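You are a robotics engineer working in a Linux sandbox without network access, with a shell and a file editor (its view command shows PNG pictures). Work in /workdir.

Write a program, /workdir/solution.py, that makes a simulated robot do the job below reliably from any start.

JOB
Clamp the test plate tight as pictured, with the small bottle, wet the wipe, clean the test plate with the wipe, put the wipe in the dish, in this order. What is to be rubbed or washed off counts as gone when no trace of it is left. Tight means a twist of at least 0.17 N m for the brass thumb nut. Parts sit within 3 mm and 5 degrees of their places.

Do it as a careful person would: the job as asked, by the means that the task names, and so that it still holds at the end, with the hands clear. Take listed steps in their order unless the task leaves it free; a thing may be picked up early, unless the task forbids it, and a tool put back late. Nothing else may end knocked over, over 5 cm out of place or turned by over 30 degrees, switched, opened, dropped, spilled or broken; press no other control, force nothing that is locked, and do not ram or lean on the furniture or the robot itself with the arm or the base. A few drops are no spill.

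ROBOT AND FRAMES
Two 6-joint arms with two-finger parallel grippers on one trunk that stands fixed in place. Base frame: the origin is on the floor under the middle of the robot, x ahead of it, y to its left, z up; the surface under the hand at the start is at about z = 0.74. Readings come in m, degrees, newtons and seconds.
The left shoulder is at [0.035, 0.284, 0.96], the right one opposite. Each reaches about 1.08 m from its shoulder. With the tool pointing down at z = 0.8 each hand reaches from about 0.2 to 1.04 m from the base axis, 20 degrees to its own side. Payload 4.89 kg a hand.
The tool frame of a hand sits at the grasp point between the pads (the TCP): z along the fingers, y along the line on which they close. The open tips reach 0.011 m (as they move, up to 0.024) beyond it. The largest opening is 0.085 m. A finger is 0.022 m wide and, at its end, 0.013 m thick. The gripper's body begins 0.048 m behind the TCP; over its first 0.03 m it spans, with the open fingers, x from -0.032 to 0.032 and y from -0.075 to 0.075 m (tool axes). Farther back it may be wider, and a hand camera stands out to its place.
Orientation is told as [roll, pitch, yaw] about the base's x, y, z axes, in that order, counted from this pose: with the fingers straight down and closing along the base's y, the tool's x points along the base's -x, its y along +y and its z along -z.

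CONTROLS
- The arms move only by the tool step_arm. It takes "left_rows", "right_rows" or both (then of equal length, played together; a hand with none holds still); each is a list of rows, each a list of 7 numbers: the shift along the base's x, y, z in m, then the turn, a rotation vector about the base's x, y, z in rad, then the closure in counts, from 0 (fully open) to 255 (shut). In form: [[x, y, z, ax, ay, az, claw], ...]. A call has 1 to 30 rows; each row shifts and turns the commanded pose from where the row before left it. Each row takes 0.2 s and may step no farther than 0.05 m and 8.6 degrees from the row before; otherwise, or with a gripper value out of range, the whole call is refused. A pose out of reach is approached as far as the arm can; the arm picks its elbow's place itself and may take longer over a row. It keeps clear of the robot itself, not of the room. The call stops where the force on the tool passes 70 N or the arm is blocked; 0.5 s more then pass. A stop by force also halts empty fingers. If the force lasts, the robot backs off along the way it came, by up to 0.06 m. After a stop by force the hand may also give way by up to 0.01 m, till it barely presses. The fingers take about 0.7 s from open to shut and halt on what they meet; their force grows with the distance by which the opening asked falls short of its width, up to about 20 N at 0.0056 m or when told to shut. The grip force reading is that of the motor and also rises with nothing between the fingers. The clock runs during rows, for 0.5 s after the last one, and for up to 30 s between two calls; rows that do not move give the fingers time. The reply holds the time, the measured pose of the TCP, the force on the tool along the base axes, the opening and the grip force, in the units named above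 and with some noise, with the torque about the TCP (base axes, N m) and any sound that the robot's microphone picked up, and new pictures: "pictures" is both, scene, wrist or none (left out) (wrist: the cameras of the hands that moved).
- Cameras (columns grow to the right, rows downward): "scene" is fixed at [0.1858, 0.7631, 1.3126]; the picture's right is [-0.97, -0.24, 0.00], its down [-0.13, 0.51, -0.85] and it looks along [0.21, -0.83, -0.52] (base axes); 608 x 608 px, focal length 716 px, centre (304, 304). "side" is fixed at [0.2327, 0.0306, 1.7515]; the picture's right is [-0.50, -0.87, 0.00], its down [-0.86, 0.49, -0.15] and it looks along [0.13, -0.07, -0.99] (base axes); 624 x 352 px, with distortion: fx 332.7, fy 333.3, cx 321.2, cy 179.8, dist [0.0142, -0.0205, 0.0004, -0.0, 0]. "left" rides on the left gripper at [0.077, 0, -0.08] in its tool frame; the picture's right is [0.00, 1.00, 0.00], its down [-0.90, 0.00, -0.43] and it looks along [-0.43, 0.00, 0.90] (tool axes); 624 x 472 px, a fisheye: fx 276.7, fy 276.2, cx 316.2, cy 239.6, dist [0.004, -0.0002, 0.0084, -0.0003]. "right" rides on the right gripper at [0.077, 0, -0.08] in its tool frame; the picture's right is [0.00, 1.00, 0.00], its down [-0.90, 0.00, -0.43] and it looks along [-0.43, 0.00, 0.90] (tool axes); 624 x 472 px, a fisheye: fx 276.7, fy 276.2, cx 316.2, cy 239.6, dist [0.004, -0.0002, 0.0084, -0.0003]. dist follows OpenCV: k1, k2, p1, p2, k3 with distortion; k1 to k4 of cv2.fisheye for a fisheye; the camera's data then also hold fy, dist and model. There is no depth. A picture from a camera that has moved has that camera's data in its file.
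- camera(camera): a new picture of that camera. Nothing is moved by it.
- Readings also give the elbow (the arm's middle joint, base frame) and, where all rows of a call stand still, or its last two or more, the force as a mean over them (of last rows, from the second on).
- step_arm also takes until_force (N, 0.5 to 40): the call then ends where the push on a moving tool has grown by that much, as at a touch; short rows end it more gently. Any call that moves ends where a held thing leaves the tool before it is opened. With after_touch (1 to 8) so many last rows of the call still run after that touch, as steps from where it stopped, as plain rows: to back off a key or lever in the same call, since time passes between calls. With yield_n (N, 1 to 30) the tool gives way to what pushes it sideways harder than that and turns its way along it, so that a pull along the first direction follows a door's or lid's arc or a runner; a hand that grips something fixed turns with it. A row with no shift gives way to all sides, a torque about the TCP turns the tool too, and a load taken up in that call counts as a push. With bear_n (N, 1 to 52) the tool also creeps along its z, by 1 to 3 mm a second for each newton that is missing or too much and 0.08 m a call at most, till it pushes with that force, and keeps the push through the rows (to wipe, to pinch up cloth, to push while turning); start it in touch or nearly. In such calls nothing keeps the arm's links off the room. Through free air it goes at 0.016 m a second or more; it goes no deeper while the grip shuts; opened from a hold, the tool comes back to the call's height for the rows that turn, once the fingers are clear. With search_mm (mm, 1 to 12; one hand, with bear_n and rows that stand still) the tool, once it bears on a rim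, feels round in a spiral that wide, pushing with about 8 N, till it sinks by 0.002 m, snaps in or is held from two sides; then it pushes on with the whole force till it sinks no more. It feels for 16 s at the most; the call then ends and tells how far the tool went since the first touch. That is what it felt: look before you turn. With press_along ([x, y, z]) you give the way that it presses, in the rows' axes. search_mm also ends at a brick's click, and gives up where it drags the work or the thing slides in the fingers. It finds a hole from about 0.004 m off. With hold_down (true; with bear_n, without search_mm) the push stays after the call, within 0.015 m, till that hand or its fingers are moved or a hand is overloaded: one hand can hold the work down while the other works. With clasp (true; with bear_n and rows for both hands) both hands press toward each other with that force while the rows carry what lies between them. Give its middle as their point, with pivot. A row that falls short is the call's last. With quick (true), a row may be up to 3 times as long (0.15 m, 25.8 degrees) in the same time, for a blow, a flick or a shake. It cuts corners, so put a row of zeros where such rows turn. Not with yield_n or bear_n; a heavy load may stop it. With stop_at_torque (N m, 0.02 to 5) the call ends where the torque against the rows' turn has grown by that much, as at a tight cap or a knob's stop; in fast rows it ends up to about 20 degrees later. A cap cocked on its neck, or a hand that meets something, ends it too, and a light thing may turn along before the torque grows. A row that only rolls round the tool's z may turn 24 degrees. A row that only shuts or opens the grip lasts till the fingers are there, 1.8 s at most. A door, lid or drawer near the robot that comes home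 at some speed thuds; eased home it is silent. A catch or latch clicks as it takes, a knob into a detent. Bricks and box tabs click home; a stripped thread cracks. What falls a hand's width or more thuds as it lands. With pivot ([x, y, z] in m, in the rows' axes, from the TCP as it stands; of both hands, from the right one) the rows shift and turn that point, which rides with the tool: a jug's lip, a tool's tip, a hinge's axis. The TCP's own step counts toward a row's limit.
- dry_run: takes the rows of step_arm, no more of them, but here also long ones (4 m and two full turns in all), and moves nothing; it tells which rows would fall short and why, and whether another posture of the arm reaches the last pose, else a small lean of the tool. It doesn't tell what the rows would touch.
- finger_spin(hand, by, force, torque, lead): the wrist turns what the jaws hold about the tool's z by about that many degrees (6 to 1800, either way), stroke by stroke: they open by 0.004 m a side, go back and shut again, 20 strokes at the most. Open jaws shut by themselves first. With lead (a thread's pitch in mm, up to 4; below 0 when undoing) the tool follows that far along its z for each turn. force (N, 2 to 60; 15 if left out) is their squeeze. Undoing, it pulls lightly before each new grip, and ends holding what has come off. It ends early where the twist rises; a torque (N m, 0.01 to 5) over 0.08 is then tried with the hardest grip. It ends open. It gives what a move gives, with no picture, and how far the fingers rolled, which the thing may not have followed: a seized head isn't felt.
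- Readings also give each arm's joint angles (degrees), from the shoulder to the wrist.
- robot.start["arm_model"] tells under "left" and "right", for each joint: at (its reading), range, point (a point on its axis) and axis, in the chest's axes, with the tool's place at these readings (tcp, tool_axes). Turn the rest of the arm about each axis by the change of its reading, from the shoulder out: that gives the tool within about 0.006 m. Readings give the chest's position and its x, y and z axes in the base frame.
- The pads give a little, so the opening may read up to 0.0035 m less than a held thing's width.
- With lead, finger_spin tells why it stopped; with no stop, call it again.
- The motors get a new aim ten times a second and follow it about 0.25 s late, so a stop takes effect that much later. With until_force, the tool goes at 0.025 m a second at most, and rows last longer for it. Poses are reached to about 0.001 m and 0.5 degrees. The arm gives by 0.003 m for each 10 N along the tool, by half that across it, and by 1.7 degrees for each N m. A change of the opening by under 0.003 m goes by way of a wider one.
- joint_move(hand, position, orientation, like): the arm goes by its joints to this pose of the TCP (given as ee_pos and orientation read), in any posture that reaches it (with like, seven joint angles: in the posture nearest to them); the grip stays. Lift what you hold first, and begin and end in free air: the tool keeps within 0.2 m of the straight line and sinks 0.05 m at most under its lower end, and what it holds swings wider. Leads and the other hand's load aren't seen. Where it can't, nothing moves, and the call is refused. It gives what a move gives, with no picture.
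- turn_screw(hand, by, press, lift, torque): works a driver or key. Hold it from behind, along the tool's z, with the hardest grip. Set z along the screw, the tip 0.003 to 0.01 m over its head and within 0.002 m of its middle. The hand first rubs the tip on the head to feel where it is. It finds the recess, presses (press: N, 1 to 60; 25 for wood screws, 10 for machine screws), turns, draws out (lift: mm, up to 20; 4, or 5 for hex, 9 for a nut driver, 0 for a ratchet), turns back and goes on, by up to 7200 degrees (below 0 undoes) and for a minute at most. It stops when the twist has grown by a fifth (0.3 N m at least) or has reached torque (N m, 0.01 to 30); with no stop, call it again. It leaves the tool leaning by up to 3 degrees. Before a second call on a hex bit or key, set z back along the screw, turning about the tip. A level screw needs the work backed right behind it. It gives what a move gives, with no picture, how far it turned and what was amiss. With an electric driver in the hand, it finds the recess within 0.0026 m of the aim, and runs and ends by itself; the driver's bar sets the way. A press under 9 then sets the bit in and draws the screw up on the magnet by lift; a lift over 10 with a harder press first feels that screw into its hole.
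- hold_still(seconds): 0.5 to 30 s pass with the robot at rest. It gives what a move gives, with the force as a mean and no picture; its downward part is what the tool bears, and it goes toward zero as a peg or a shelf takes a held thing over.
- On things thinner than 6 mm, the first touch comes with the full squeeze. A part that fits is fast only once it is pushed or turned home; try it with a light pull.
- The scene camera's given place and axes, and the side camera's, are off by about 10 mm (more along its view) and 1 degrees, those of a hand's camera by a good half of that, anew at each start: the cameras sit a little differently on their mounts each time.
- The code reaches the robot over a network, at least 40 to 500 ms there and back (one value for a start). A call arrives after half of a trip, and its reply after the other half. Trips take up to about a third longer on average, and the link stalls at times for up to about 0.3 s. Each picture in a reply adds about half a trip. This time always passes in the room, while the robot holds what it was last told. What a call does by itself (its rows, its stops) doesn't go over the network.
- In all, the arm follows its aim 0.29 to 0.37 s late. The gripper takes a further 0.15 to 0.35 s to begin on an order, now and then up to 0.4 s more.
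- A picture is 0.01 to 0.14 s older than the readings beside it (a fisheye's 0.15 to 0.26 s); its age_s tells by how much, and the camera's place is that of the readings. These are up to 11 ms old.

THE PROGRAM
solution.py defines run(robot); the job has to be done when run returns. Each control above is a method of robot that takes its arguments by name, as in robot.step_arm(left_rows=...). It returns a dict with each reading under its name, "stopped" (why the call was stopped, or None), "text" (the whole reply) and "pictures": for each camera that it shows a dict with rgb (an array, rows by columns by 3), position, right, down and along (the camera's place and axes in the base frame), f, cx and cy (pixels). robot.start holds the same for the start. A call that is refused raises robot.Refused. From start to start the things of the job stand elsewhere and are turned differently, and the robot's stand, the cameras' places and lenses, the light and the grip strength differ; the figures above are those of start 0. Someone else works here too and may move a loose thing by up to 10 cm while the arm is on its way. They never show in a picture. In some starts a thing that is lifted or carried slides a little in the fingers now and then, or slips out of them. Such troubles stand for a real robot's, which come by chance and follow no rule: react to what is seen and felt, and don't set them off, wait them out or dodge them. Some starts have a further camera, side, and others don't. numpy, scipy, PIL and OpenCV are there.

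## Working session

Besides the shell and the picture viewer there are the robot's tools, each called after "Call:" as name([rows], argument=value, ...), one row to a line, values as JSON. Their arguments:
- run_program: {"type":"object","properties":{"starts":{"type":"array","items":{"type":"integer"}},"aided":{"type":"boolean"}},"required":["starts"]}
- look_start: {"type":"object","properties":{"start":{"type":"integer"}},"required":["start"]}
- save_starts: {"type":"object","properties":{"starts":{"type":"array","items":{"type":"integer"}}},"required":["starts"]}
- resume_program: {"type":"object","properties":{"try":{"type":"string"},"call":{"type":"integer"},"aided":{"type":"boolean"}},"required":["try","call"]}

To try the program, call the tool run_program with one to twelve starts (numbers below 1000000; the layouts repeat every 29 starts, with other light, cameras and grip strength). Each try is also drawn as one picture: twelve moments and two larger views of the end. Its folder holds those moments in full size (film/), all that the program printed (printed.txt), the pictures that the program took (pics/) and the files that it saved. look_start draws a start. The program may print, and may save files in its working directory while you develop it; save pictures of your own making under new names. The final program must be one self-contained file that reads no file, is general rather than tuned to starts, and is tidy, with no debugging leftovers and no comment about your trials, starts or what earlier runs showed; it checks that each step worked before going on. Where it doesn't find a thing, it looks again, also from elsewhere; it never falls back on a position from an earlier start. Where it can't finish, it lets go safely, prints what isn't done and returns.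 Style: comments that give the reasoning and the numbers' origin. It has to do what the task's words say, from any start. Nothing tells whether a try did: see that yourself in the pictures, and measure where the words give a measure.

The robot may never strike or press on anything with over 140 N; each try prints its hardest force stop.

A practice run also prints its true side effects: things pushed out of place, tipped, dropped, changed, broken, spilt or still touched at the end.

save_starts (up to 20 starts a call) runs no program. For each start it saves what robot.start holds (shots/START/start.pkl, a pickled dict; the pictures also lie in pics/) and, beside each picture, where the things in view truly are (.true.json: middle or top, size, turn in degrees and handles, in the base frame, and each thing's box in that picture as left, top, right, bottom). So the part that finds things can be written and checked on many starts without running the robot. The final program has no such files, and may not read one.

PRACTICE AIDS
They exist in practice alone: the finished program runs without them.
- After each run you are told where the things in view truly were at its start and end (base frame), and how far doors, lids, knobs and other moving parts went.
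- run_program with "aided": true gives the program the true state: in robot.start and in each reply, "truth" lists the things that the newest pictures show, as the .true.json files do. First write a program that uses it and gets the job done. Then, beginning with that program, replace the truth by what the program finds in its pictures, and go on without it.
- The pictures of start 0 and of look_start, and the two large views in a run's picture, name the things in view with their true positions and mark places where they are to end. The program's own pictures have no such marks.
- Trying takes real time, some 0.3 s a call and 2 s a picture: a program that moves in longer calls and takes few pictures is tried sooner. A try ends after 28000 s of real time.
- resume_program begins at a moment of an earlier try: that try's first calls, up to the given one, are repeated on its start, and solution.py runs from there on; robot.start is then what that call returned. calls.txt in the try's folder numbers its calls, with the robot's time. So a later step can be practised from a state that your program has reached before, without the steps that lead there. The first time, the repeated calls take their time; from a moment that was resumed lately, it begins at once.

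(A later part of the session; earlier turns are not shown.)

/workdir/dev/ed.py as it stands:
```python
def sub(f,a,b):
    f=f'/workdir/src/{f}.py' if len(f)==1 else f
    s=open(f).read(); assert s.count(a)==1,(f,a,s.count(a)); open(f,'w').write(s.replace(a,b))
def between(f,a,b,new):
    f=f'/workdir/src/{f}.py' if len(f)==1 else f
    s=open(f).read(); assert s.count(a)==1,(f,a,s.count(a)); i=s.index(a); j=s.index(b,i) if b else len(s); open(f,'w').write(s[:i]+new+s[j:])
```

View /workdir/pics/m.png

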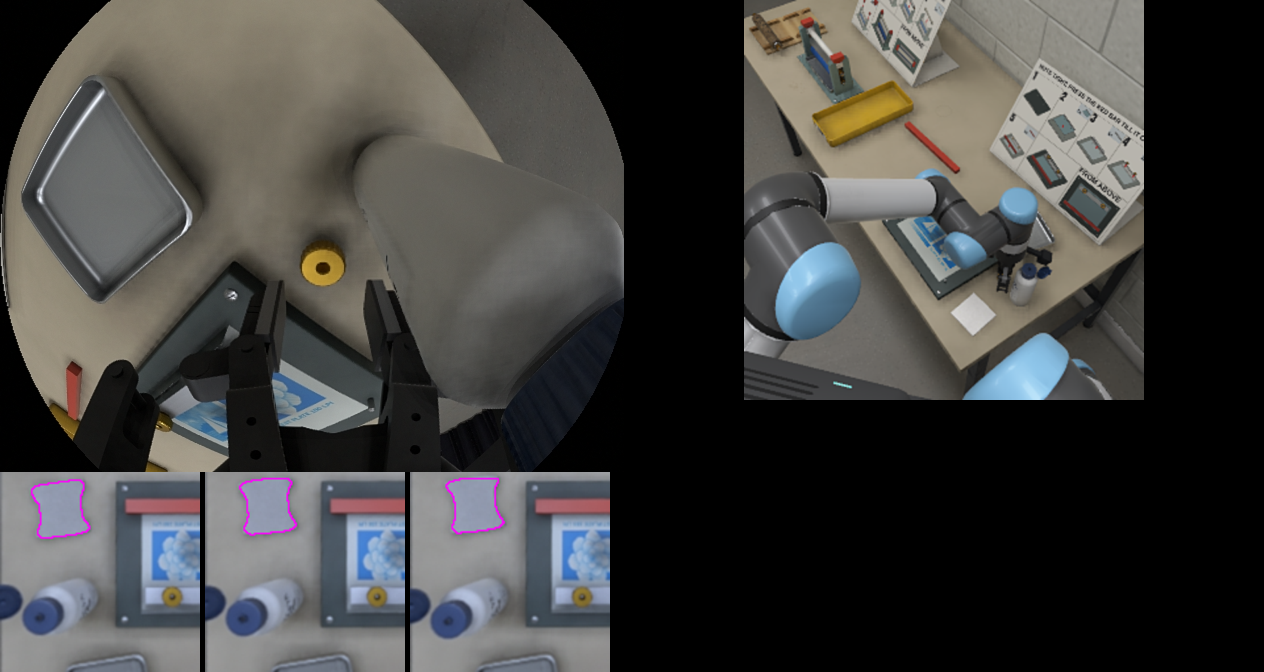

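```bash
cd /workdir; wc -l src/*.py; cat src/a.py src/d.py
```

```text
  142 src/a.py
  201 src/b.py
  247 src/c.py
  207 src/d.py
  320 src/e.py
  159 src/f.py
  188 src/g.py
  412 src/h.py
 1876 total
"""Clamp the test plate, wet the wipe, clean the plate and put the wipe in the dish.

The clamp base is fixed to the table.  It is the frame for the whole job and the target on
which both hand cameras are calibrated.  Loose things are found by colour in top views made
from several pictures, and measured by fitting their edges to close pictures, also in the hand.
Lengths are in m and angles in degrees.  The sizes of things were measured on the parts; those
of the gripper come from its description.
"""
import contextlib
import itertools

import cv2
import numpy as np
from numpy.linalg import inv
from scipy import ndimage, spatial
from scipy.spatial.transform import Rotation

TABLE = 0.74


class Trouble(Exception):
    """A step went wrong; it may be tried again after a new look."""


# ---------------------------------------------------------------- frames

def frame(x=0.0, y=0.0, z=0.0, yaw=0.0, pitch=0.0, roll=0.0):
    """A frame as a 4 x 4 matrix.  Its first five numbers make a pose; hands never need to roll."""
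    a, b, c = np.diag(np.radians([roll, pitch, yaw]))
    return twist([x, y, z, *c]) @ twist([0, 0, 0, *b]) @ twist([0, 0, 0, *a])


def twist(v):
    """The frame of a shift v[:3] and a rotation vector v[3:] (rad)."""
    F = np.eye(4)
    F[:3, :3] = cv2.Rodrigues(np.array(v[3:], float))[0]
    F[:3, 3] = v[:3]
    return F


def step_between(A, B):
    """Shift and rotation vector, in the robot's axes, that lead from frame A to frame B."""
    return np.concatenate([B[:3, 3] - A[:3, 3], Rotation.from_matrix(B[:3, :3] @ A[:3, :3].T).as_rotvec()])


def stepped(A, step):
    B = twist(step)
    B[:3, :3] = B[:3, :3] @ A[:3, :3]
    B[:3, 3] += A[:3, 3]
    return B


def place(F, points):
    return np.asarray(points, float) @ F[:3, :3].T + F[:3, 3]


def local(F, points):
    return (np.asarray(points, float) - F[:3, 3]) @ F[:3, :3]


def yaw_of(F):
    # Read from the y axis, which stays level however the frame is pitched.
    return np.degrees(np.arctan2(-F[0, 1], F[1, 1]))


def pose_of(F):
    return np.array([*F[:3, 3], yaw_of(F), -np.degrees(np.arcsin(F[2, 0]))])


def raised(pose, by):
    return pose + np.array([0, 0, by, 0, 0])


def at_height(pose, z):
    return raised(pose, z - pose[2])


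def subdivide(poses, shift, turn):
    """The poses that follow the first one in steps of at most shift (m) and turn (degrees)."""
    out = []
    for a, b in itertools.pairwise(poses):
        count = int(np.ceil(max(np.linalg.norm((b - a)[:3]) / shift, np.linalg.norm((b - a)[3:]) / turn) - 1e-6))
        out += [a + (b - a) * (k + 1) / count for k in range(count)]
    return out


def wrap(angle, period=360.0):
    return (angle + period / 2) % period - period / 2


def apart(A, B):
    return np.hypot(*(A[:2, 3] - B[:2, 3]))


def ramp(x, low, high):
    return np.clip((x - low) / (high - low), 0, 1)


# ---------------------------------------------------------------- the gripper's shape

def claw_for(opening):
    """Closure count that gives this opening (measured on the gripper)."""
    return int(round(np.interp(opening, [0, 0.018, 0.035, 0.052, 0.085], [255, 200, 150, 100, 0])))


def tip_depth(opening):
    """How far the fingertips reach beyond the TCP; they swing forward as they shut."""
    return np.interp(opening, [0.025, 0.035, 0.052, 0.07, 0.085], [0.024, 0.0232, 0.0208, 0.0165, 0.011])


def gripper_balls(opening):
    """The gripper as balls (x, y, z, radius) in the hand frame.

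    The hand frame sits at the TCP and is parallel to the robot's axes when the orientation
    reads zero: z leads back to the wrist, the fingers close along y, the camera is at -x.
    """
    tip, pad = -tip_depth(opening), opening / 2
    balls = [(0, 0, 0.078, 0.032), (0, 0, 0.105, 0.04), (0, 0, 0.135, 0.04), (0, 0, 0.17, 0.042),
             (-0.084, 0, 0.094, 0.026), (-0.055, 0, 0.112, 0.016), (0.048, 0, 0.115, 0.02)]
    for side in (-1, 1):
        balls += [(x, side * (pad + 0.0065), tip + z, 0.0065)
                  for x in (-0.005, 0.005) for z in (0.005, 0.014, 0.023, 0.032, 0.041)]
        balls += [(x, side * (pad + y), tip + z, 0.011)
                  for x in (-0.007, 0.007) for y, z in ((0.011, 0.054), (0.023, 0.054))]
        balls += [(0, side * (0.046 + pad / 4), 0.062, 0.018), (0, side * 0.046, 0.085, 0.018),
                  (0, side * (0.018 + pad / 2), tip + 0.074, 0.018)]
    return np.array(balls)


def carried(F, balls):
    return np.c_[place(F, balls[:, :3]), balls[:, 3]]


def gap(balls, blocks):
    """The least distance between balls and blocks; a block is a frame, half sizes and a rounding."""
    return min(((np.linalg.norm(np.maximum(abs(local(F, balls[:, :3])) - half, 0), axis=1) - balls[:, 3]).min()
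                - radius for F, half, radius in blocks), default=1.0)


def swept(poses, balls):
    """The balls of a hand at many places on its way through the poses."""
    return np.concatenate([carried(frame(*pose), balls) for pose in [poses[0], *subdivide(poses, 0.015, 8)]])


# ---------------------------------------------------------------- an arm and its hand

class Arm:
    """The kinematics of an arm, from the robot's own description of it."""

    def __init__(self, start, side):
        model, chest, tool = start["arm_model"][side], np.eye(4), np.eye(4)
        chest[:3, :3], chest[:3, 3] = np.transpose(start["chest axes"]), start["chest position"]
        tool[:3, :3], tool[:3, 3] = np.transpose(model["tool_axes"]) * [-1, 1, -1], model["tcp"]
        self.used = np.any(model["axis"], 1)
        self.rest, self.hand = np.radians(model["at"])[self.used], chest @ tool
        self.points = place(chest, model["point"])[self.used]
        self.axes = np.array(model["axis"])[self.used] @ chest[:3, :3].T
        # Keep 4 degrees from each stop, the elbow from lying straight or folding onto the
        # body, and the wrist's middle joint 28 degrees from where two axes line up.
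        self.limits = np.array(model["range"])[self.used] + [4, -4]
        self.limits[2], self.limits[4] = (15, 153), (28, 152)

    def forward(self, joints):
        """The hand's frame, and a point on each joint's axis and its direction."""
        T, points, axes = np.eye(4), [], []
        for point, axis, turn in zip(self.points, self.axes, joints - self.rest):
            points.append(place(T, point))
            axes.append(T[:3, :3] @ axis)
            link = twist([0, 0, 0, *axis * turn])
            link[:3, 3] = point - link[:3, :3] @ point
            T = T @ link
        return T @ self.hand, np.array(points), np.array(axes)

    def solve(self, pose, joints):
        """Joints near the given ones that reach the pose (damped Newton steps), or None."""
        goal = frame(*pose)
        for _ in range(16):
            F, points, axes = self.forward(joints)
            miss = step_between(F, goal)
            if abs(miss).max() < 0.002:
                return joints
            J = np.r_[np.cross(axes, F[:3, 3] - points).T, axes.T]
            step = J.T @ np.linalg.solve(J @ J.T + 1e-5 * np.eye(6), miss)
            joints = joints + step * min(1, 0.6 / abs(step).max())
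        return None

    def allows(self, joints, blocks):
        """Whether the joints are within their limits and the links, as balls of 0.065 m, are clear."""
        if joints is None or np.any(np.clip(np.degrees(joints), *self.limits.T) != np.degrees(joints)):
            return False
        F, points, _ = self.forward(joints)
        links = [*np.linspace(points[2], points[3], 5), points[4], place(F, [0, 0, 0.242])]
        return gap(np.c_[links, np.full(len(links), 0.065)], blocks) > 0.005

    def strain(self, pose):
        """A cost that grows as the wrist, 0.242 m behind the TCP, comes close to the shoulder or the trunk."""
        wrist = place(frame(*pose), [0, 0, 0.242])
        return ramp(0.35 - np.hypot(*(wrist - self.points[0])[:2]), 0, 0.08) + ramp(0.3 - wrist[0], 0, 0.1)

    def posture(self, pose, blocks):
        """The joints at this pose, or None.  The last joint has under a full turn, so they are unique."""
        joints = self.rest
        for share in (0, 0.5, 1) if abs(pose[4]) > 20 else (1,):
            solved = self.solve(pose * [1, 1, 1, 1, share], joints)
            joints = joints if solved is None and share < 1 else solved
        if joints is not None:
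            joints = np.r_[joints[:-1], wrap(joints[-1], 2 * np.pi)]
        return joints if self.allows(joints, blocks) else None

    def follow(self, poses, joints, blocks):
        """The joints at the end of a way through the poses, or None if the arm can't take it."""
        for pose in subdivide(poses, 0.08, 25):
            joints = self.solve(pose, joints)
            if not self.allows(joints, blocks):
                return None
        return joints


class Hand:
    """Moves one hand and keeps its readings, its camera's calibration and what it holds."""

    def __init__(self, robot, side):
        self.robot, self.side, self.arm = robot, side, Arm(robot.start, side)
        self.sign = 1 if side == "left" else -1
        self.mount, self.bias, self.tint, self.brightness, self.base = np.eye(4), np.zeros(2), None, None, None
        self.claw, self.load, self.hold, self.release, self.sounds = 0, None, None, None, ""
        self.note(robot.start)
        self.forget_aim()

    def note(self, reply):
        self.reply = reply
        self.frame = frame(*reply[self.side + "_ee_pos"], *reply[self.side + "_orientation"][::-1])
        self.joints = np.radians(reply[self.side + "_joint angles"])[self.arm.used]
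        self.opening, self.grip = reply[self.side + "_opening"], reply[self.side + "_finger_force"]
        self.sounds += str(reply.get("heard", ""))
        if self.load and "left the tool" in (reply.get("stopped") or ""):
            self.load.lose(self.frame @ self.hold)
            self.load = None

    def forget_aim(self):
        # Rows count from the commanded pose, which can't be read.  The hand lands some 0.3 mm
        # and 0.15 degrees round it, so it is tracked here and corrected by a running mean.
        self.aim, self.landings = self.frame.copy(), 0

    @property
    def pose(self):
        return pose_of(self.aim)

    def view(self):
        return View(self.reply["pictures"][self.side], self, self.frame, self.opening)

    def from_here(self, poses):
        """The present pose and the given ones, with whole turns taken out of the first step."""
        turns = poses[0][3] - self.pose[3] - wrap(poses[0][3] - self.pose[3])
        return [self.pose] + [np.subtract(pose, [0, 0, 0, turns, 0]) for pose in poses]

    def steps(self, poses, shift, turn):
        frames = [self.aim] + [frame(*pose) for pose in subdivide(self.from_here(poses), shift, turn)]
        return [step_between(A, B) for A, B in itertools.pairwise(frames)]

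    def reaches(self, poses):
        """The robot's own word on a way; it also knows its trunk and the other arm."""
        for coarse in (1, 1.5, 2.5, 4):
            steps = self.steps(poses, 0.15 * coarse, 40 * coarse)
            if len(steps) <= 30:
                break
        try:
            reply = self.robot.dry_run(**{self.side + "_rows": [[*step.tolist(), self.claw] for step in steps]})
        except self.robot.Refused:
            return True  # too long to ask about; the way has passed this program's own checks
        return "fall short" not in reply["text"]

    def play(self, steps, claws=None, look=False, **options):
        """Send rows.  Tells whether they ended at a touch that was asked for."""
        claws = [self.claw] * len(steps) if claws is None else claws
        self.claw = claws[-1]
        rows = [[*map(float, step), int(claw)] for step, claw in zip(steps, claws)]
        # The arm is 0.37 s late and a picture 0.26 s old at most; two rows more let both catch up.
        rows += [[0.0] * 6 + [int(self.claw)]] * (2 if look else 0)
        while rows:
            part, rows = rows[:30], rows[30:]
            pictures = {"pictures": "wrist"} if look and not rows else {}
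            self.note(self.robot.step_arm(**{self.side + "_rows": part}, **pictures, **options))
            for row in part:
                self.aim = stepped(self.aim, row[:6])
            stopped = self.reply["stopped"] or ""
            if "as much as was asked" in stopped:
                way = np.array(part[0][:3]) / np.linalg.norm(part[0][:3])
                self.aim[:3, 3] += way * (way @ (self.frame - self.aim)[:3, 3])
                return True
            if stopped or "bear_n" in options or "out of reach" in self.reply["text"]:
                self.forget_aim()
            if stopped or "out of reach" in self.reply["text"]:
                raise Trouble(stopped or f"the {self.side} hand fell short")
        return False

    def move(self, *poses, claw=None, pace=0.045, look=False):
        """Go through the poses in straight lines, at most pace m in each row."""
        self.claw = self.claw if claw is None else claw
        steps = self.steps(poses, pace, min(8, 250 * pace)) or [np.zeros(6)]
        self.play(steps, look=look)
        # The motors ignore a change of aim under 1 mm or 0.5 degrees, so only larger ones teach anything.
        fresh = np.repeat([np.linalg.norm(steps[-1][:3]) > 0.004, np.linalg.norm(steps[-1][3:]) > 0.025], 3)
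        self.landings = np.minimum(self.landings + fresh, 6)
        self.aim = stepped(self.aim, step_between(self.aim, self.frame) * fresh / np.maximum(self.landings, 1))

    def lift(self, by, **options):
        self.move(raised(self.pose, by), **options)

    def lower(self, depth, force=2.5, pace=0.001):
        """Go straight down, gently; tells whether something was touched on the way."""
        count = max(1, int(np.ceil(depth / pace)))
        return self.play([[0, 0, -depth / count, 0, 0, 0]] * count, until_force=force)

    def set_claw(self, claw, look=False):
        self.play([np.zeros(6)], [claw], look)

    def close(self, claws):
        """Close by these counts, one in each row, and remember the opening that lets go again."""
        self.release = self.claw
        self.play(np.zeros((len(claws), 6)), claws)

    def gather(self, waist):
        """Close to this opening in steps of about 10 mm, with the fingertips pressed on the ground."""
        self.release = self.claw
        for opening in np.linspace(self.opening, waist, int((self.opening - waist) / 0.01) + 2):
            # Cloth that only gives way can be reported as lost; whether it is held shows on lifting.
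            with contextlib.suppress(Trouble):
                self.play(np.zeros((3, 6)), [claw_for(opening)] * 3, bear_n=4)
        self.lift(0.003)

    def open(self, opening=None):
        self.load, claw, self.release = None, claw_for(opening) if opening else self.release, None
        self.set_claw(claw)

    def take(self, thing):
        """Note that the thing is between the fingers, and try it with a light pull: no part weighs over 3 N."""
        self.load, self.hold = thing, inv(self.frame) @ thing.frame
        if self.play([[0, 0, 0.002, 0, 0, 0]] * 4, until_force=6):
            raise Trouble(f"the {thing.name} is held fast")

    def backed(self, by):
        """The pose farther back along the fingers."""
        return pose_of(self.aim @ frame(z=by))

    def balls(self, opening=None):
        """The gripper and what it holds, as balls in the hand frame."""
        balls = gripper_balls(self.opening if opening is None else opening)
        return balls if self.load is None else np.r_[balls, carried(self.hold, self.load.balls)]
```

```bash
cd /workdir; cat src/e.py src/f.py
```

```text
# ---------------------------------------------------------------- looking and getting about

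HIGH = 0.97  # a TCP height at which the fingertips pass 30 mm over the bottle, the tallest loose thing


class Room:
    """What is known of the work place, and how a hand looks at it and moves through it.

    One hand works at a time; the other waits at the side.
    """

    def __init__(self, robot):
        self.robot, self.hands = robot, [Hand(robot, "right"), Hand(robot, "left")]
        self.hand = self.hands[0]
        self.base, self.plate, self.head_bar, self.tail_bar = make_base(), make_plate(), make_head_bar(), make_tail_bar()
        self.bottle, self.wipe, self.dish, self.nuts = make_bottle(), make_wipe(), make_dish(), [make_nut(), make_nut()]
        # What stands out best comes first, as each find hides its place from the later searches.
        self.things = [self.bottle, self.tail_bar, self.plate, self.dish, self.wipe, self.head_bar, *self.nuts]
        self.whim, self.dice = 0.0, np.random.default_rng(0)

    def on_base(self, *pose):
        return self.base.frame @ frame(*pose)

    # ----- obstacles

    def furniture(self, *wanted):
        """The leaflet's leaning stand (wherever along the bench it is), the wall and the scrap tray.

        The stand's foot is 0.27 m or more behind the base's middle, and behind any thing that is wanted.
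        """
        foot = max([0.27] + [local(self.base.frame, place(thing.frame, thing.balls[:, :3]))[:, 0].max() + 0.02
                             for thing in wanted if thing and thing.frame is not None])
        return [(self.on_base(foot, 0.06, 0, 0, 36) @ frame(0.02, 0, 0.165), (0.02, 0.34, 0.165), 0),
                (self.on_base(0.63, 0, 0), (0.1, 2, 2), 0), (self.on_base(0.05, 0.505, 0), (0.15, 0.07, 0.035), 0)]

    def blocks(self, *left_out):
        things = [thing for thing in [self.base, *self.things] if thing not in left_out]
        return [block for thing in things for block in thing.blocks()] + self.furniture(*left_out)

    def tall_blocks(self, *left_out):
        """What the links of an arm could meet."""
        table = (self.on_base(0, 0, -0.02), (2, 2, 0.02), 0)
        return [table] + self.furniture() + ([] if self.bottle in left_out else self.bottle.blocks())

    def blockers(self, thing, level=0.0):
        """What may hide a thing that rests at this level above the table."""
        out = self.base.blocks()[:1] if level < BASE_TOP / 2 else []
        if self.hand.load not in (None, thing):
            out += self.hand.load.blocks(self.hand.frame @ self.hand.hold)
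        for other in self.things:
            if other is not thing and other is not self.hand.load and other.frame is not None:
                if other is not self.plate and other.frame[2, 3] + other.size[2] > TABLE + level + 0.002:
                    out += [(other.frame @ frame(z=0.011), other.size / 2, 0)] if other is self.dish else other.blocks()
        return out

    # ----- ways

    def route(self, hand, start, goal, joints, balls, floor, left_out=()):
        """A way up, across and down, at the lowest clear height from floor on, and the joints at its end.

        Failing that, a higher way may take the forearm over the bottle, and a lower one reaches farther out.
        """
        blocks, short = self.blocks(*left_out), wrap(goal[3] - start[3])
        for lowest, via, turn in itertools.product(dict.fromkeys((floor, HIGH + 0.1, 0)), (False, True),
                                                   (short, short - np.copysign(360, short))):
            end = np.r_[goal[:3], start[3] + turn, goal[4]]
            middle = [np.r_[self.on_base(0.03)[:3, 3], (start[3:] + end[3:]) / 2]] if via else []
            # The way slants to an end that lies higher.
            for z in np.arange(max(min(start[2], end[2]), lowest), 1.2, 0.02):
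                across = [at_height(pose, max(z, pose[2])) for pose in (start, *middle, end)]
                if gap(swept(across, balls), blocks) > 0.015:
                    arrived = hand.arm.follow([start, *across, end], joints, self.tall_blocks(*left_out))
                    if arrived is not None:
                        return [*across, end], arrived
                    break
        return None, None

    def travel(self, goal, floor=None, **options):
        """Take the working hand to a pose.  Loads stay low, so that a slip does little harm."""
        hand = self.hand
        if floor is None:
            floor = 0 if hand.load or np.hypot(*(goal - hand.pose)[:2]) < 0.03 else HIGH
        way, _ = self.route(hand, hand.pose, goal, hand.joints, hand.balls(), floor, [hand.load])
        if way is None:
            raise Trouble(f"the {hand.side} hand has no clear way")
        hand.move(*way, **options)

    def use(self, hand):
        """Let this hand work, after the other has gone to its side."""
        if hand is not self.hand:
            self.park()
            self.hand = hand
            # The two arms' readings differ by some tenths of a mm, so each has its own base.
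            self.base.frame = self.base.frame if hand.base is None else hand.base

    def park(self):
        aside = np.array([0.38, 0.55 * self.hand.sign, 1.15, 0, 0])
        if apart(self.hand.frame, frame(*aside)) > 0.01:
            self.travel(aside, claw=0)

    def choose(self, options, left_out=()):
        """The cheapest option that its arm can do, or None; that hand then is the working one.

        An option is a cost, a hand, legs and a note for the caller.  A leg is a list of poses
        that the hand goes through; from leg to leg it travels.  After a failure the costs
        are blurred, so that the next attempt goes another way.
        """
        options = sorted(options, key=lambda option: option[0] + self.whim * self.dice.random()
                         + 0.25 * (option[1] is not self.hand))
        links, known, refusals = self.tall_blocks(*left_out), {}, 0

        def key(hand, leg):
            return hand.side, np.round(leg, 3).tobytes()

        def in_reach(hand, leg):
            if key(hand, leg) not in known:
                joints = hand.arm.posture(leg[0], links)
                known[key(hand, leg)] = joints is not None and hand.arm.follow(leg, joints, links) is not None
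            return known[key(hand, leg)]

        def accepted(hand, legs):
            way = self.whole_way(hand, legs, left_out)
            if way:
                self.use(hand)
            return bool(way) and hand.reaches(way)

        for _, hand, legs, note in options:
            if refusals < 40 and all(in_reach(hand, leg) for leg in legs):
                if accepted(hand, legs):
                    return legs, note
                # Options share legs, so it pays to find out which ones are to blame.
                known.update({key(hand, leg): len(legs) > 1 and accepted(hand, [leg]) for leg in legs})
                print("DBG refused", hand.side, [(leg[0].round(2).tolist(), known[key(hand, leg)]) for leg in legs])
                refusals += 1
        return None, None

    def whole_way(self, hand, legs, left_out):
        way, joints = [hand.pose], hand.joints
        for leg in legs:
            more, joints = self.route(hand, way[-1], leg[0], joints, gripper_balls(0.04), HIGH, left_out)
            if more is None:
                return None
            leg = [pose + more[-1] - leg[0] for pose in leg]
            way, joints = way + more + leg[1:], hand.arm.follow(leg, joints, self.tall_blocks(*left_out))
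            if joints is None:
                return None
        return way[1:]

    def room_at(self, leg, balls, blocks):
        """The clearance along a leg and on the way straight down to it."""
        return gap(swept([raised(leg[0], 0.18), *leg], balls), blocks)

    # ----- looking

    def look(self, *poses, **options):
        """A picture from the working hand, after it has gone through these poses."""
        self.hand.move(*poses or [self.hand.pose], look=True, **options)
        return self.last_view()

    def last_view(self):
        view = self.hand.view()
        view.balance(self.base.frame)
        return view

    def look_down(self, F, height, hands=None):
        """A picture of a spot from the given height over it, with the hand turned as little as may be."""
        options, blocks = [], self.blocks()
        for hand, yaw, more in itertools.product(hands or self.hands, range(-180, 180, 30), (0, 0.05, 0.1, 0.15)):
            # The camera sits 0.077 m behind the TCP and the fingers hide what lies ahead of it.
            pose = pose_of(frame(*F[:3, 3], yaw) @ frame(0.03, 0, height + more))
            if self.room_at([pose], gripper_balls(0.085), blocks) > 0.015:
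                options.append((abs(wrap(yaw - hand.pose[3])) / 720 + 4 * more, hand, [[pose]], None))
        legs, _ = self.choose(options)
        if legs is None:
            raise Trouble("no place to look from")
        self.travel(legs[0][0], claw=0, look=True)
        return self.last_view()

    def find_base(self):
        """Find the base in pictures from high up, before the table's colour is known."""
        views = []
        for x, y in ((0.42, 0.22), (0.58, 0.2), (0.4, 0.32)):
            for hand in self.hands:
                hand.move(at_height(hand.pose, 1.1), np.array([x, y * hand.sign, 1.1, 0, 0]), claw=0, look=True)
                views.append(hand.view())
                views[-1].table_colour = np.percentile(views[-1].rgb.mean(2)[views[-1].free_pixels() > 0], 85)
            for score, F in likely_places(self.base, views, (frame(z=TABLE), (0.15, 0.95), (-0.45, 0.45)), [], 0.008):
                # The floor beside the table is dark too, but it has no such edges.
                fits = [fit(self.base.edges, F, [view], [0.03, 0.03, 0.02, 0, 0, 0.1], 0.02) for view in views]
                F, quality = max(fits, key=lambda result: result[1])
                if score > 0.3 and quality > 0.6:
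                    # The studs are on the side away from the robot.
                    self.base.frame = frame(*F[:2, 3], TABLE, wrap(yaw_of(F), 180))
                    for view in views:
                        view.balance(self.base.frame)
                    return views
        raise Trouble("the base is not to be seen")

    def survey(self, hand):
        """Pictures of the whole work place; the first ones of a hand also calibrate its camera."""
        self.use(hand)
        views, s = [], hand.sign
        for x, y, z, yaw in ((0.05, 0.22, 0.26, 0), (0.16, 0.15, 0.29, 0), (0.03, -0.04, 0.24, -80),
                             (0.05, 0, 0.24, 0), (0.03, 0.04, 0.24, 80)):
            blur = self.whim * self.dice.uniform(-0.05, 0.05, 2)
            pose = pose_of(self.on_base(x + blur[0], y * s + blur[1], z, yaw * s))
            if self.choose([(0, hand, [[pose]], None)])[0]:
                self.travel(pose, claw=0, look=True)
                views.append(self.last_view())
        if hand.base is None:
            self.calibrate(views, 0.025)
        return views

    def calibrate(self, views, reach):
        """Fit the camera's mount, given to about 6 mm and 0.6 degrees, together with the base's place."""
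        # The camera's given place is off against the tool's reading by a constant 1 mm or so.
        # Turning the hand tells that from its lever; the ridge term holds both where it hasn't turned.
        A = np.concatenate([np.c_[view.hand_frame[:2, :2], np.eye(2)] for view in views])
        b = np.concatenate([(view.given - view.hand_frame @ frame(-0.077))[:2, 3] for view in views])
        self.hand.bias = np.linalg.solve(A.T @ A + 0.003 * np.eye(4), A.T @ b)[2:]
        spread = [0.05, 0.05, 0, 0, 0, 0.2] + [0.01] * 3 + [0.02] * 3
        F, before = self.base.frame, self.hand.mount
        for window in (reach, 0.002):
            F, quality = fit(self.base.edges, F, views, spread, window, self.blockers(self.base, BASE_TOP))
        print(f"DBG calibrate {self.hand.side} q={quality:.2f} base {pose_of(F).round(4)} bias {(self.hand.bias * 1e3).round(2)}")
        if quality < 0.7:
            self.hand.mount = before
            raise Trouble("the base's edges don't fit the pictures")
        self.hand.base = self.base.frame = F

    def find(self, thing, views, near=None):
        """Search the views for a thing, on the table and on the base, everywhere or near a frame."""
        results = []
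        for level in (0, BASE_TOP):
            limits = np.array([(-0.18, 0.38), (-0.42, 0.5)] if level == 0 else [(-0.2, 0.2), (-0.24, 0.24)])
            if near is not None:
                middle, reach = local(self.base.frame, near[:3, 3])[:2, None], 0.12 + thing.size[0] / 2
                limits = np.clip(limits, middle - reach, middle + reach)
            if np.diff(limits).min() > 0.03 and (level == 0 or max(results)[0] < 0.6):
                # A plate that is wedged under the base sinks out of sight up to 0.1 m from it.
                beside_base = (lambda x, y: (abs(x) < 0.2) & (abs(y) < 0.235)) if thing is self.plate else None
                merit, F = search(thing, views, (self.on_base(0, 0, level), *limits), self.blockers(thing, level),
                                  doubtful=None if level else beside_base)
                twins = [nut.frame for nut in self.nuts if thing in self.nuts and nut is not thing]
                if F is not None and all(other is None or apart(F, other) > 0.015 for other in twins):
                    # What lies on the base has its middle over it.
                    if level == 0 or np.all(abs(local(self.base.frame, F[:3, 3])) < self.base.size / 2 + 0.01):
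                        results.append((merit, level, F))
            results.append((0, -1 - level, None))
        merit, _, thing.frame = max(results, key=lambda result: result[0])
        print(f"DBG find {thing.name} merit {merit:.2f}", None if thing.frame is None else pose_of(thing.frame).round(4))

    def locate(self, *things):
        """Make sure that the places of these things are known, with new surveys if need be."""
        views = []
        for thing in self.things:
            if thing.frame is None and thing.hint is not None:
                near, thing.hint = thing.hint, None
                self.find(thing, [self.look_down(near, 0.26)], near)
        for hand in sorted(self.hands, key=lambda hand: hand is not self.hand):
            if any(thing.frame is None for thing in things):
                views += self.survey(hand)
                for thing in self.things:
                    if thing.frame is None:
                        self.find(thing, views)
        for thing in things:
            if thing.frame is None:
                raise Trouble(f"the {thing.name} is not to be seen")

    def check(self, thing, view, leeway=0.008):
        """Measure a thing again in a close picture; it is a trouble if it isn't where it was."""
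        before = thing.frame
        F, quality = thing.settle(before, [view], self.blockers(thing, before[2, 3] - TABLE))
        print(f"DBG check {thing.name} q={quality:.2f} moved {(local(before, F[:3, 3]) * 1e3).round(1)} {wrap(yaw_of(F) - yaw_of(before)):.2f}")
        if quality > (0.75 if thing is self.plate else 0.5):
            thing.frame = F
        else:
            self.find(thing, [view], before)
        if thing.frame is None:
            thing.lose(before)
        if thing.frame is None or apart(thing.frame, before) > leeway:
            raise Trouble(f"the {thing.name} is not where it was")
        if thing is not self.bottle:
            # Keep calling the same end x, so that a planned grip stays the same.
            turn = wrap(yaw_of(thing.frame) - yaw_of(before))
            thing.frame = thing.frame @ frame(yaw=(wrap(turn, thing.period) if thing.period else 0) - turn)
            if abs(wrap(yaw_of(thing.frame) - yaw_of(before))) > 6:
                raise Trouble(f"the {thing.name} has been turned")

    def look_at(self, thing, height, hands=None):
        """Measure a thing from above, where it is best seen; gives the picture."""
        self.locate(thing)
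        view = self.look_down(thing.frame, height, hands)
        self.check(thing, view, 0.05)
        return view

    def get_acquainted(self):
        """Find the base, calibrate both cameras and find all loose things."""
        views = self.find_base()
        self.hand = self.hands[1]
        for hand in self.hands:
            own = self.survey(hand)
            if self.bottle.frame is None:
                self.find(self.bottle, own + [view for view in views if view.hand is hand])
            if self.bottle.frame is not None:
                # Views from close by pin down the camera's shift, which far ones mix up with its turn.
                for y, yaw in ((0.03, 70), (0.03, -70), (0, 0)):
                    pose = pose_of(self.on_base(0, y, 0.1, yaw * hand.sign))
                    if self.room_at([pose], gripper_balls(0.085), self.blocks()) > 0.04:
                        if self.choose([(0, hand, [[pose]], None)])[0]:
                            self.travel(pose, look=True)
                            own.append(self.last_view())
                self.calibrate(own, 0.002)
            views += own
        for thing in self.things:
            thing.frame = None
        for thing in self.things:
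            self.find(thing, views)


# ---------------------------------------------------------------- picking up and fitting parts

def cramped(room):
    """The cost of little clearance: 1 where things touch, 0 from 10 mm on."""
    return 1 - ramp(room, 0, 0.01)


class Handling(Room):
    """Picking things up, measuring them in the hand and setting them down."""

    def __init__(self, robot):
        super().__init__(robot)
        self.strength = 0.0  # the hardest grip, as read on the parts

    def plan(self, thing, grips, endings):
        """Choose a hand, a grip and an ending for a thing; the bottle is moved if it is in the way.

        A grip is a cost, the hand's frame in the thing's frame and the width there; endings(grip)
        gives a cost, a leg and a note for each way to finish.  Gives the grip, the opening, the
        leg and the note.
        """
        self.locate(thing, self.bottle)
        for left_out in ([thing], [thing, self.bottle], [thing]):
            around, tall, options, rooms = self.blocks(*left_out), self.tall_blocks(*left_out)[1:], [], {}
            for (cost, grip, width), slack in itertools.product(grips, (0.012, 0.006)):
                opening = min(width + slack, 0.085)
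                pick, balls = pose_of(thing.frame @ grip), gripper_balls(opening)
                room = self.room_at([pick], balls, around)
                for more, leg, note in endings(grip) if room > -0.002 else []:
                    key = np.round(leg, 3).tobytes()
                    if key not in rooms:
                        rooms[key] = self.room_at(leg, balls, tall)
                    if rooms[key] > 0.003:
                        total = cost + more + 2 * cramped(room) + cramped(rooms[key] / 2) + 0.4 * (slack < 0.01)
                        options += [(total + hand.arm.strain(pick) + hand.arm.strain(leg[0]), hand,
                                     [[raised(pick, 0.12), pick], leg], (grip, opening, leg, note))
                                    for hand in self.hands]
            legs, choice = self.choose(options, left_out)
            if legs and self.bottle in left_out:
                self.shift_bottle(np.concatenate([swept(leg, gripper_balls(choice[1])) for leg in legs]))
            elif legs:
                print(f"DBG plan {thing.name} {self.hand.side} pick {legs[0][1].round(3)} put {legs[1][0].round(3)} open {choice[1]:.3f}")
                return choice
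            elif self.bottle in left_out:
                break
        raise Trouble(f"no way to take the {thing.name}")

    def approach(self, thing, grip, opening):
        """Come down to 35 mm over a grip, and look twice on the way: someone may have moved the thing."""
        self.travel(raised(pose_of(thing.frame @ grip), 0.12), claw=claw_for(opening), look=True)
        self.check(thing, self.last_view())
        self.check(thing, self.look(raised(pose_of(thing.frame @ grip), 0.035)))

    def pick(self, thing, grip, opening):
        hand = self.hand
        self.approach(thing, grip, opening)
        hand.move(raised(pose_of(thing.frame @ grip), 0.026))
        if hand.lower(0.026, force=4, pace=0.003):
            raise Trouble(f"the fingers met something beside the {thing.name}")
        hand.close([255])
        self.strength = max(self.strength, hand.grip)
        hand.take(thing)
        hand.lift(0.022, pace=0.01, look=True)
        self.measure_hold()

    def measure_hold(self):
        """Fit the held thing in the last picture.  Between flat pads it can slide and swing, but hardly turn."""
        hand, view = self.hand, self.last_view()
        thing, F = hand.load, hand.frame @ hand.hold
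        # One picture can't tell how far off a small round thing is, so its height is taken as known.
        spread = [0.01, 0.002, 0.004, 0.01, 0.1, 0.02] if thing.period else [0.003, 0.003]
        for reach in (0.003, 0.008, 0.016):
            fitted, quality = fit(thing.edges, F, [view], spread, reach)
            if quality > 0.5:
                hand.hold = inv(hand.frame) @ fitted
                print(f"DBG hold {thing.name} q={quality:.2f} reach {reach} {(hand.hold[:3, 3] * 1e3).round(1)} {pose_of(hand.hold)[3:].round(2)} roll {np.degrees(hand.hold[2, 1]):.2f} op {hand.opening} f {hand.grip}")
                return
        print(f"DBG hold {thing.name} q={quality:.2f} FAILED")
        raise Trouble(f"the {thing.name} is not in the fingers as it should be")

    def pose_for(self, F, anchor=(0, 0, 0)):
        """The hand's pose that brings what it holds to the frame F, exactly so at the anchor point."""
        pose = pose_of(F @ inv(self.hand.hold))
        pose[:3] += place(F, anchor) - place(frame(*pose) @ self.hand.hold, anchor)
        return pose

    def line_up(self, pose):
        """Go to a pose and see that the turn is right within 0.15 degrees, which is 0.3 mm at a bar's end."""
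        hand = self.hand
        for _ in range(5):
            hand.move(pose + [0, 0, 0.006, 2, 0], pose)
            if not hand.load.period or abs(wrap(yaw_of(hand.frame) - pose[3])) < 0.15:
                break

    def thread(self, target, anchor, entry, depth, enough):
        """Lower the held part over its studs, whose tops are entry m above the target frame.

        It is on once it has sunk enough (m) below their tops; it goes depth (m) below them at most.
        The holes have about 0.5 mm of play, so a miss is followed by tries in a widening spiral.
        """
        hand, thing = self.hand, self.hand.load
        self.travel(self.pose_for(target @ frame(z=entry + 0.006), anchor), look=True)
        for attempt in range(16):
            self.measure_hold()
            radius, angle = 0.0004 * np.sqrt(max(attempt - 1, 0)), 2.4 * attempt
            aside = frame(radius * np.cos(angle), radius * np.sin(angle), entry + 0.004)
            self.line_up(self.pose_for(target @ aside, anchor))
            touched = hand.lower(0.004 + depth)
            sunk = target[2, 3] + entry - place(hand.frame @ hand.hold, anchor)[2]
            if 0.002 < sunk < enough:
                # It has entered and only rubs on the studs.
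                print(f"DBG push on from {sunk * 1e3:.1f}")
                hand.lower(depth - sunk, force=6)
                sunk = target[2, 3] + entry - place(hand.frame @ hand.hold, anchor)[2]
            print(f"DBG thread {thing.name} try {attempt} touched {touched} sunk {sunk * 1e3:.1f} at {(local(target, place(hand.frame @ hand.hold, anchor)) * 1e3).round(2)} yaw {wrap(yaw_of(hand.frame @ hand.hold) - yaw_of(target)):.2f} F {hand.reply[hand.side + '_ft_force']}")
            if sunk > enough:
                return
            hand.lift(0.006 + sunk, look=True)
        raise Trouble(f"the {thing.name} doesn't go on")

    def let_go(self, F, opening=None):
        """Open the fingers and draw them back; F is where the thing should now be."""
        hand, thing = self.hand, self.hand.load
        thing.frame = F
        hand.open(opening)
        hand.move(hand.backed(0.08 if thing is self.bottle else 0.04), pace=0.012)

    def set_down(self, F):
        """Set the held thing down by touch, as it may have slid in the fingers."""
        self.travel(raised(self.pose_for(F), 0.015))
        self.hand.lower(0.04, force=2, pace=0.002)
        self.let_go(F)

    def recover(self):
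        """After a trouble: put back what is held, and get the hand up and clear."""
        hand, thing = self.hand, self.hand.load
        hand.forget_aim()
        if thing:
            self.set_down(thing.frame)
            thing.lose(thing.frame)
        elif hand.pose[2] < TABLE + 0.15:
            if hand.release is not None:
                hand.open()
            hand.move(hand.backed(0.08), pace=0.02)
        hand.release = None

    def press(self, F, force):
        """Press on a spot with the shut fingertips; gives the height at which it holds, counted from F."""
        hand, over = self.hand, raised(pose_of(F), tip_depth(0) + 0.02)
        self.travel(over, claw=255)
        hand.lower(0.03, force=2)
        hand.lower(0.02, force=force)
        hand.lift(0.001)
        height = hand.frame[2, 3] - tip_depth(0) - F[2, 3]
        print(f"DBG press height {height * 1e3:.1f} F {hand.reply[hand.side + '_ft_force']}")
        hand.lift(0.04)
        return height
```

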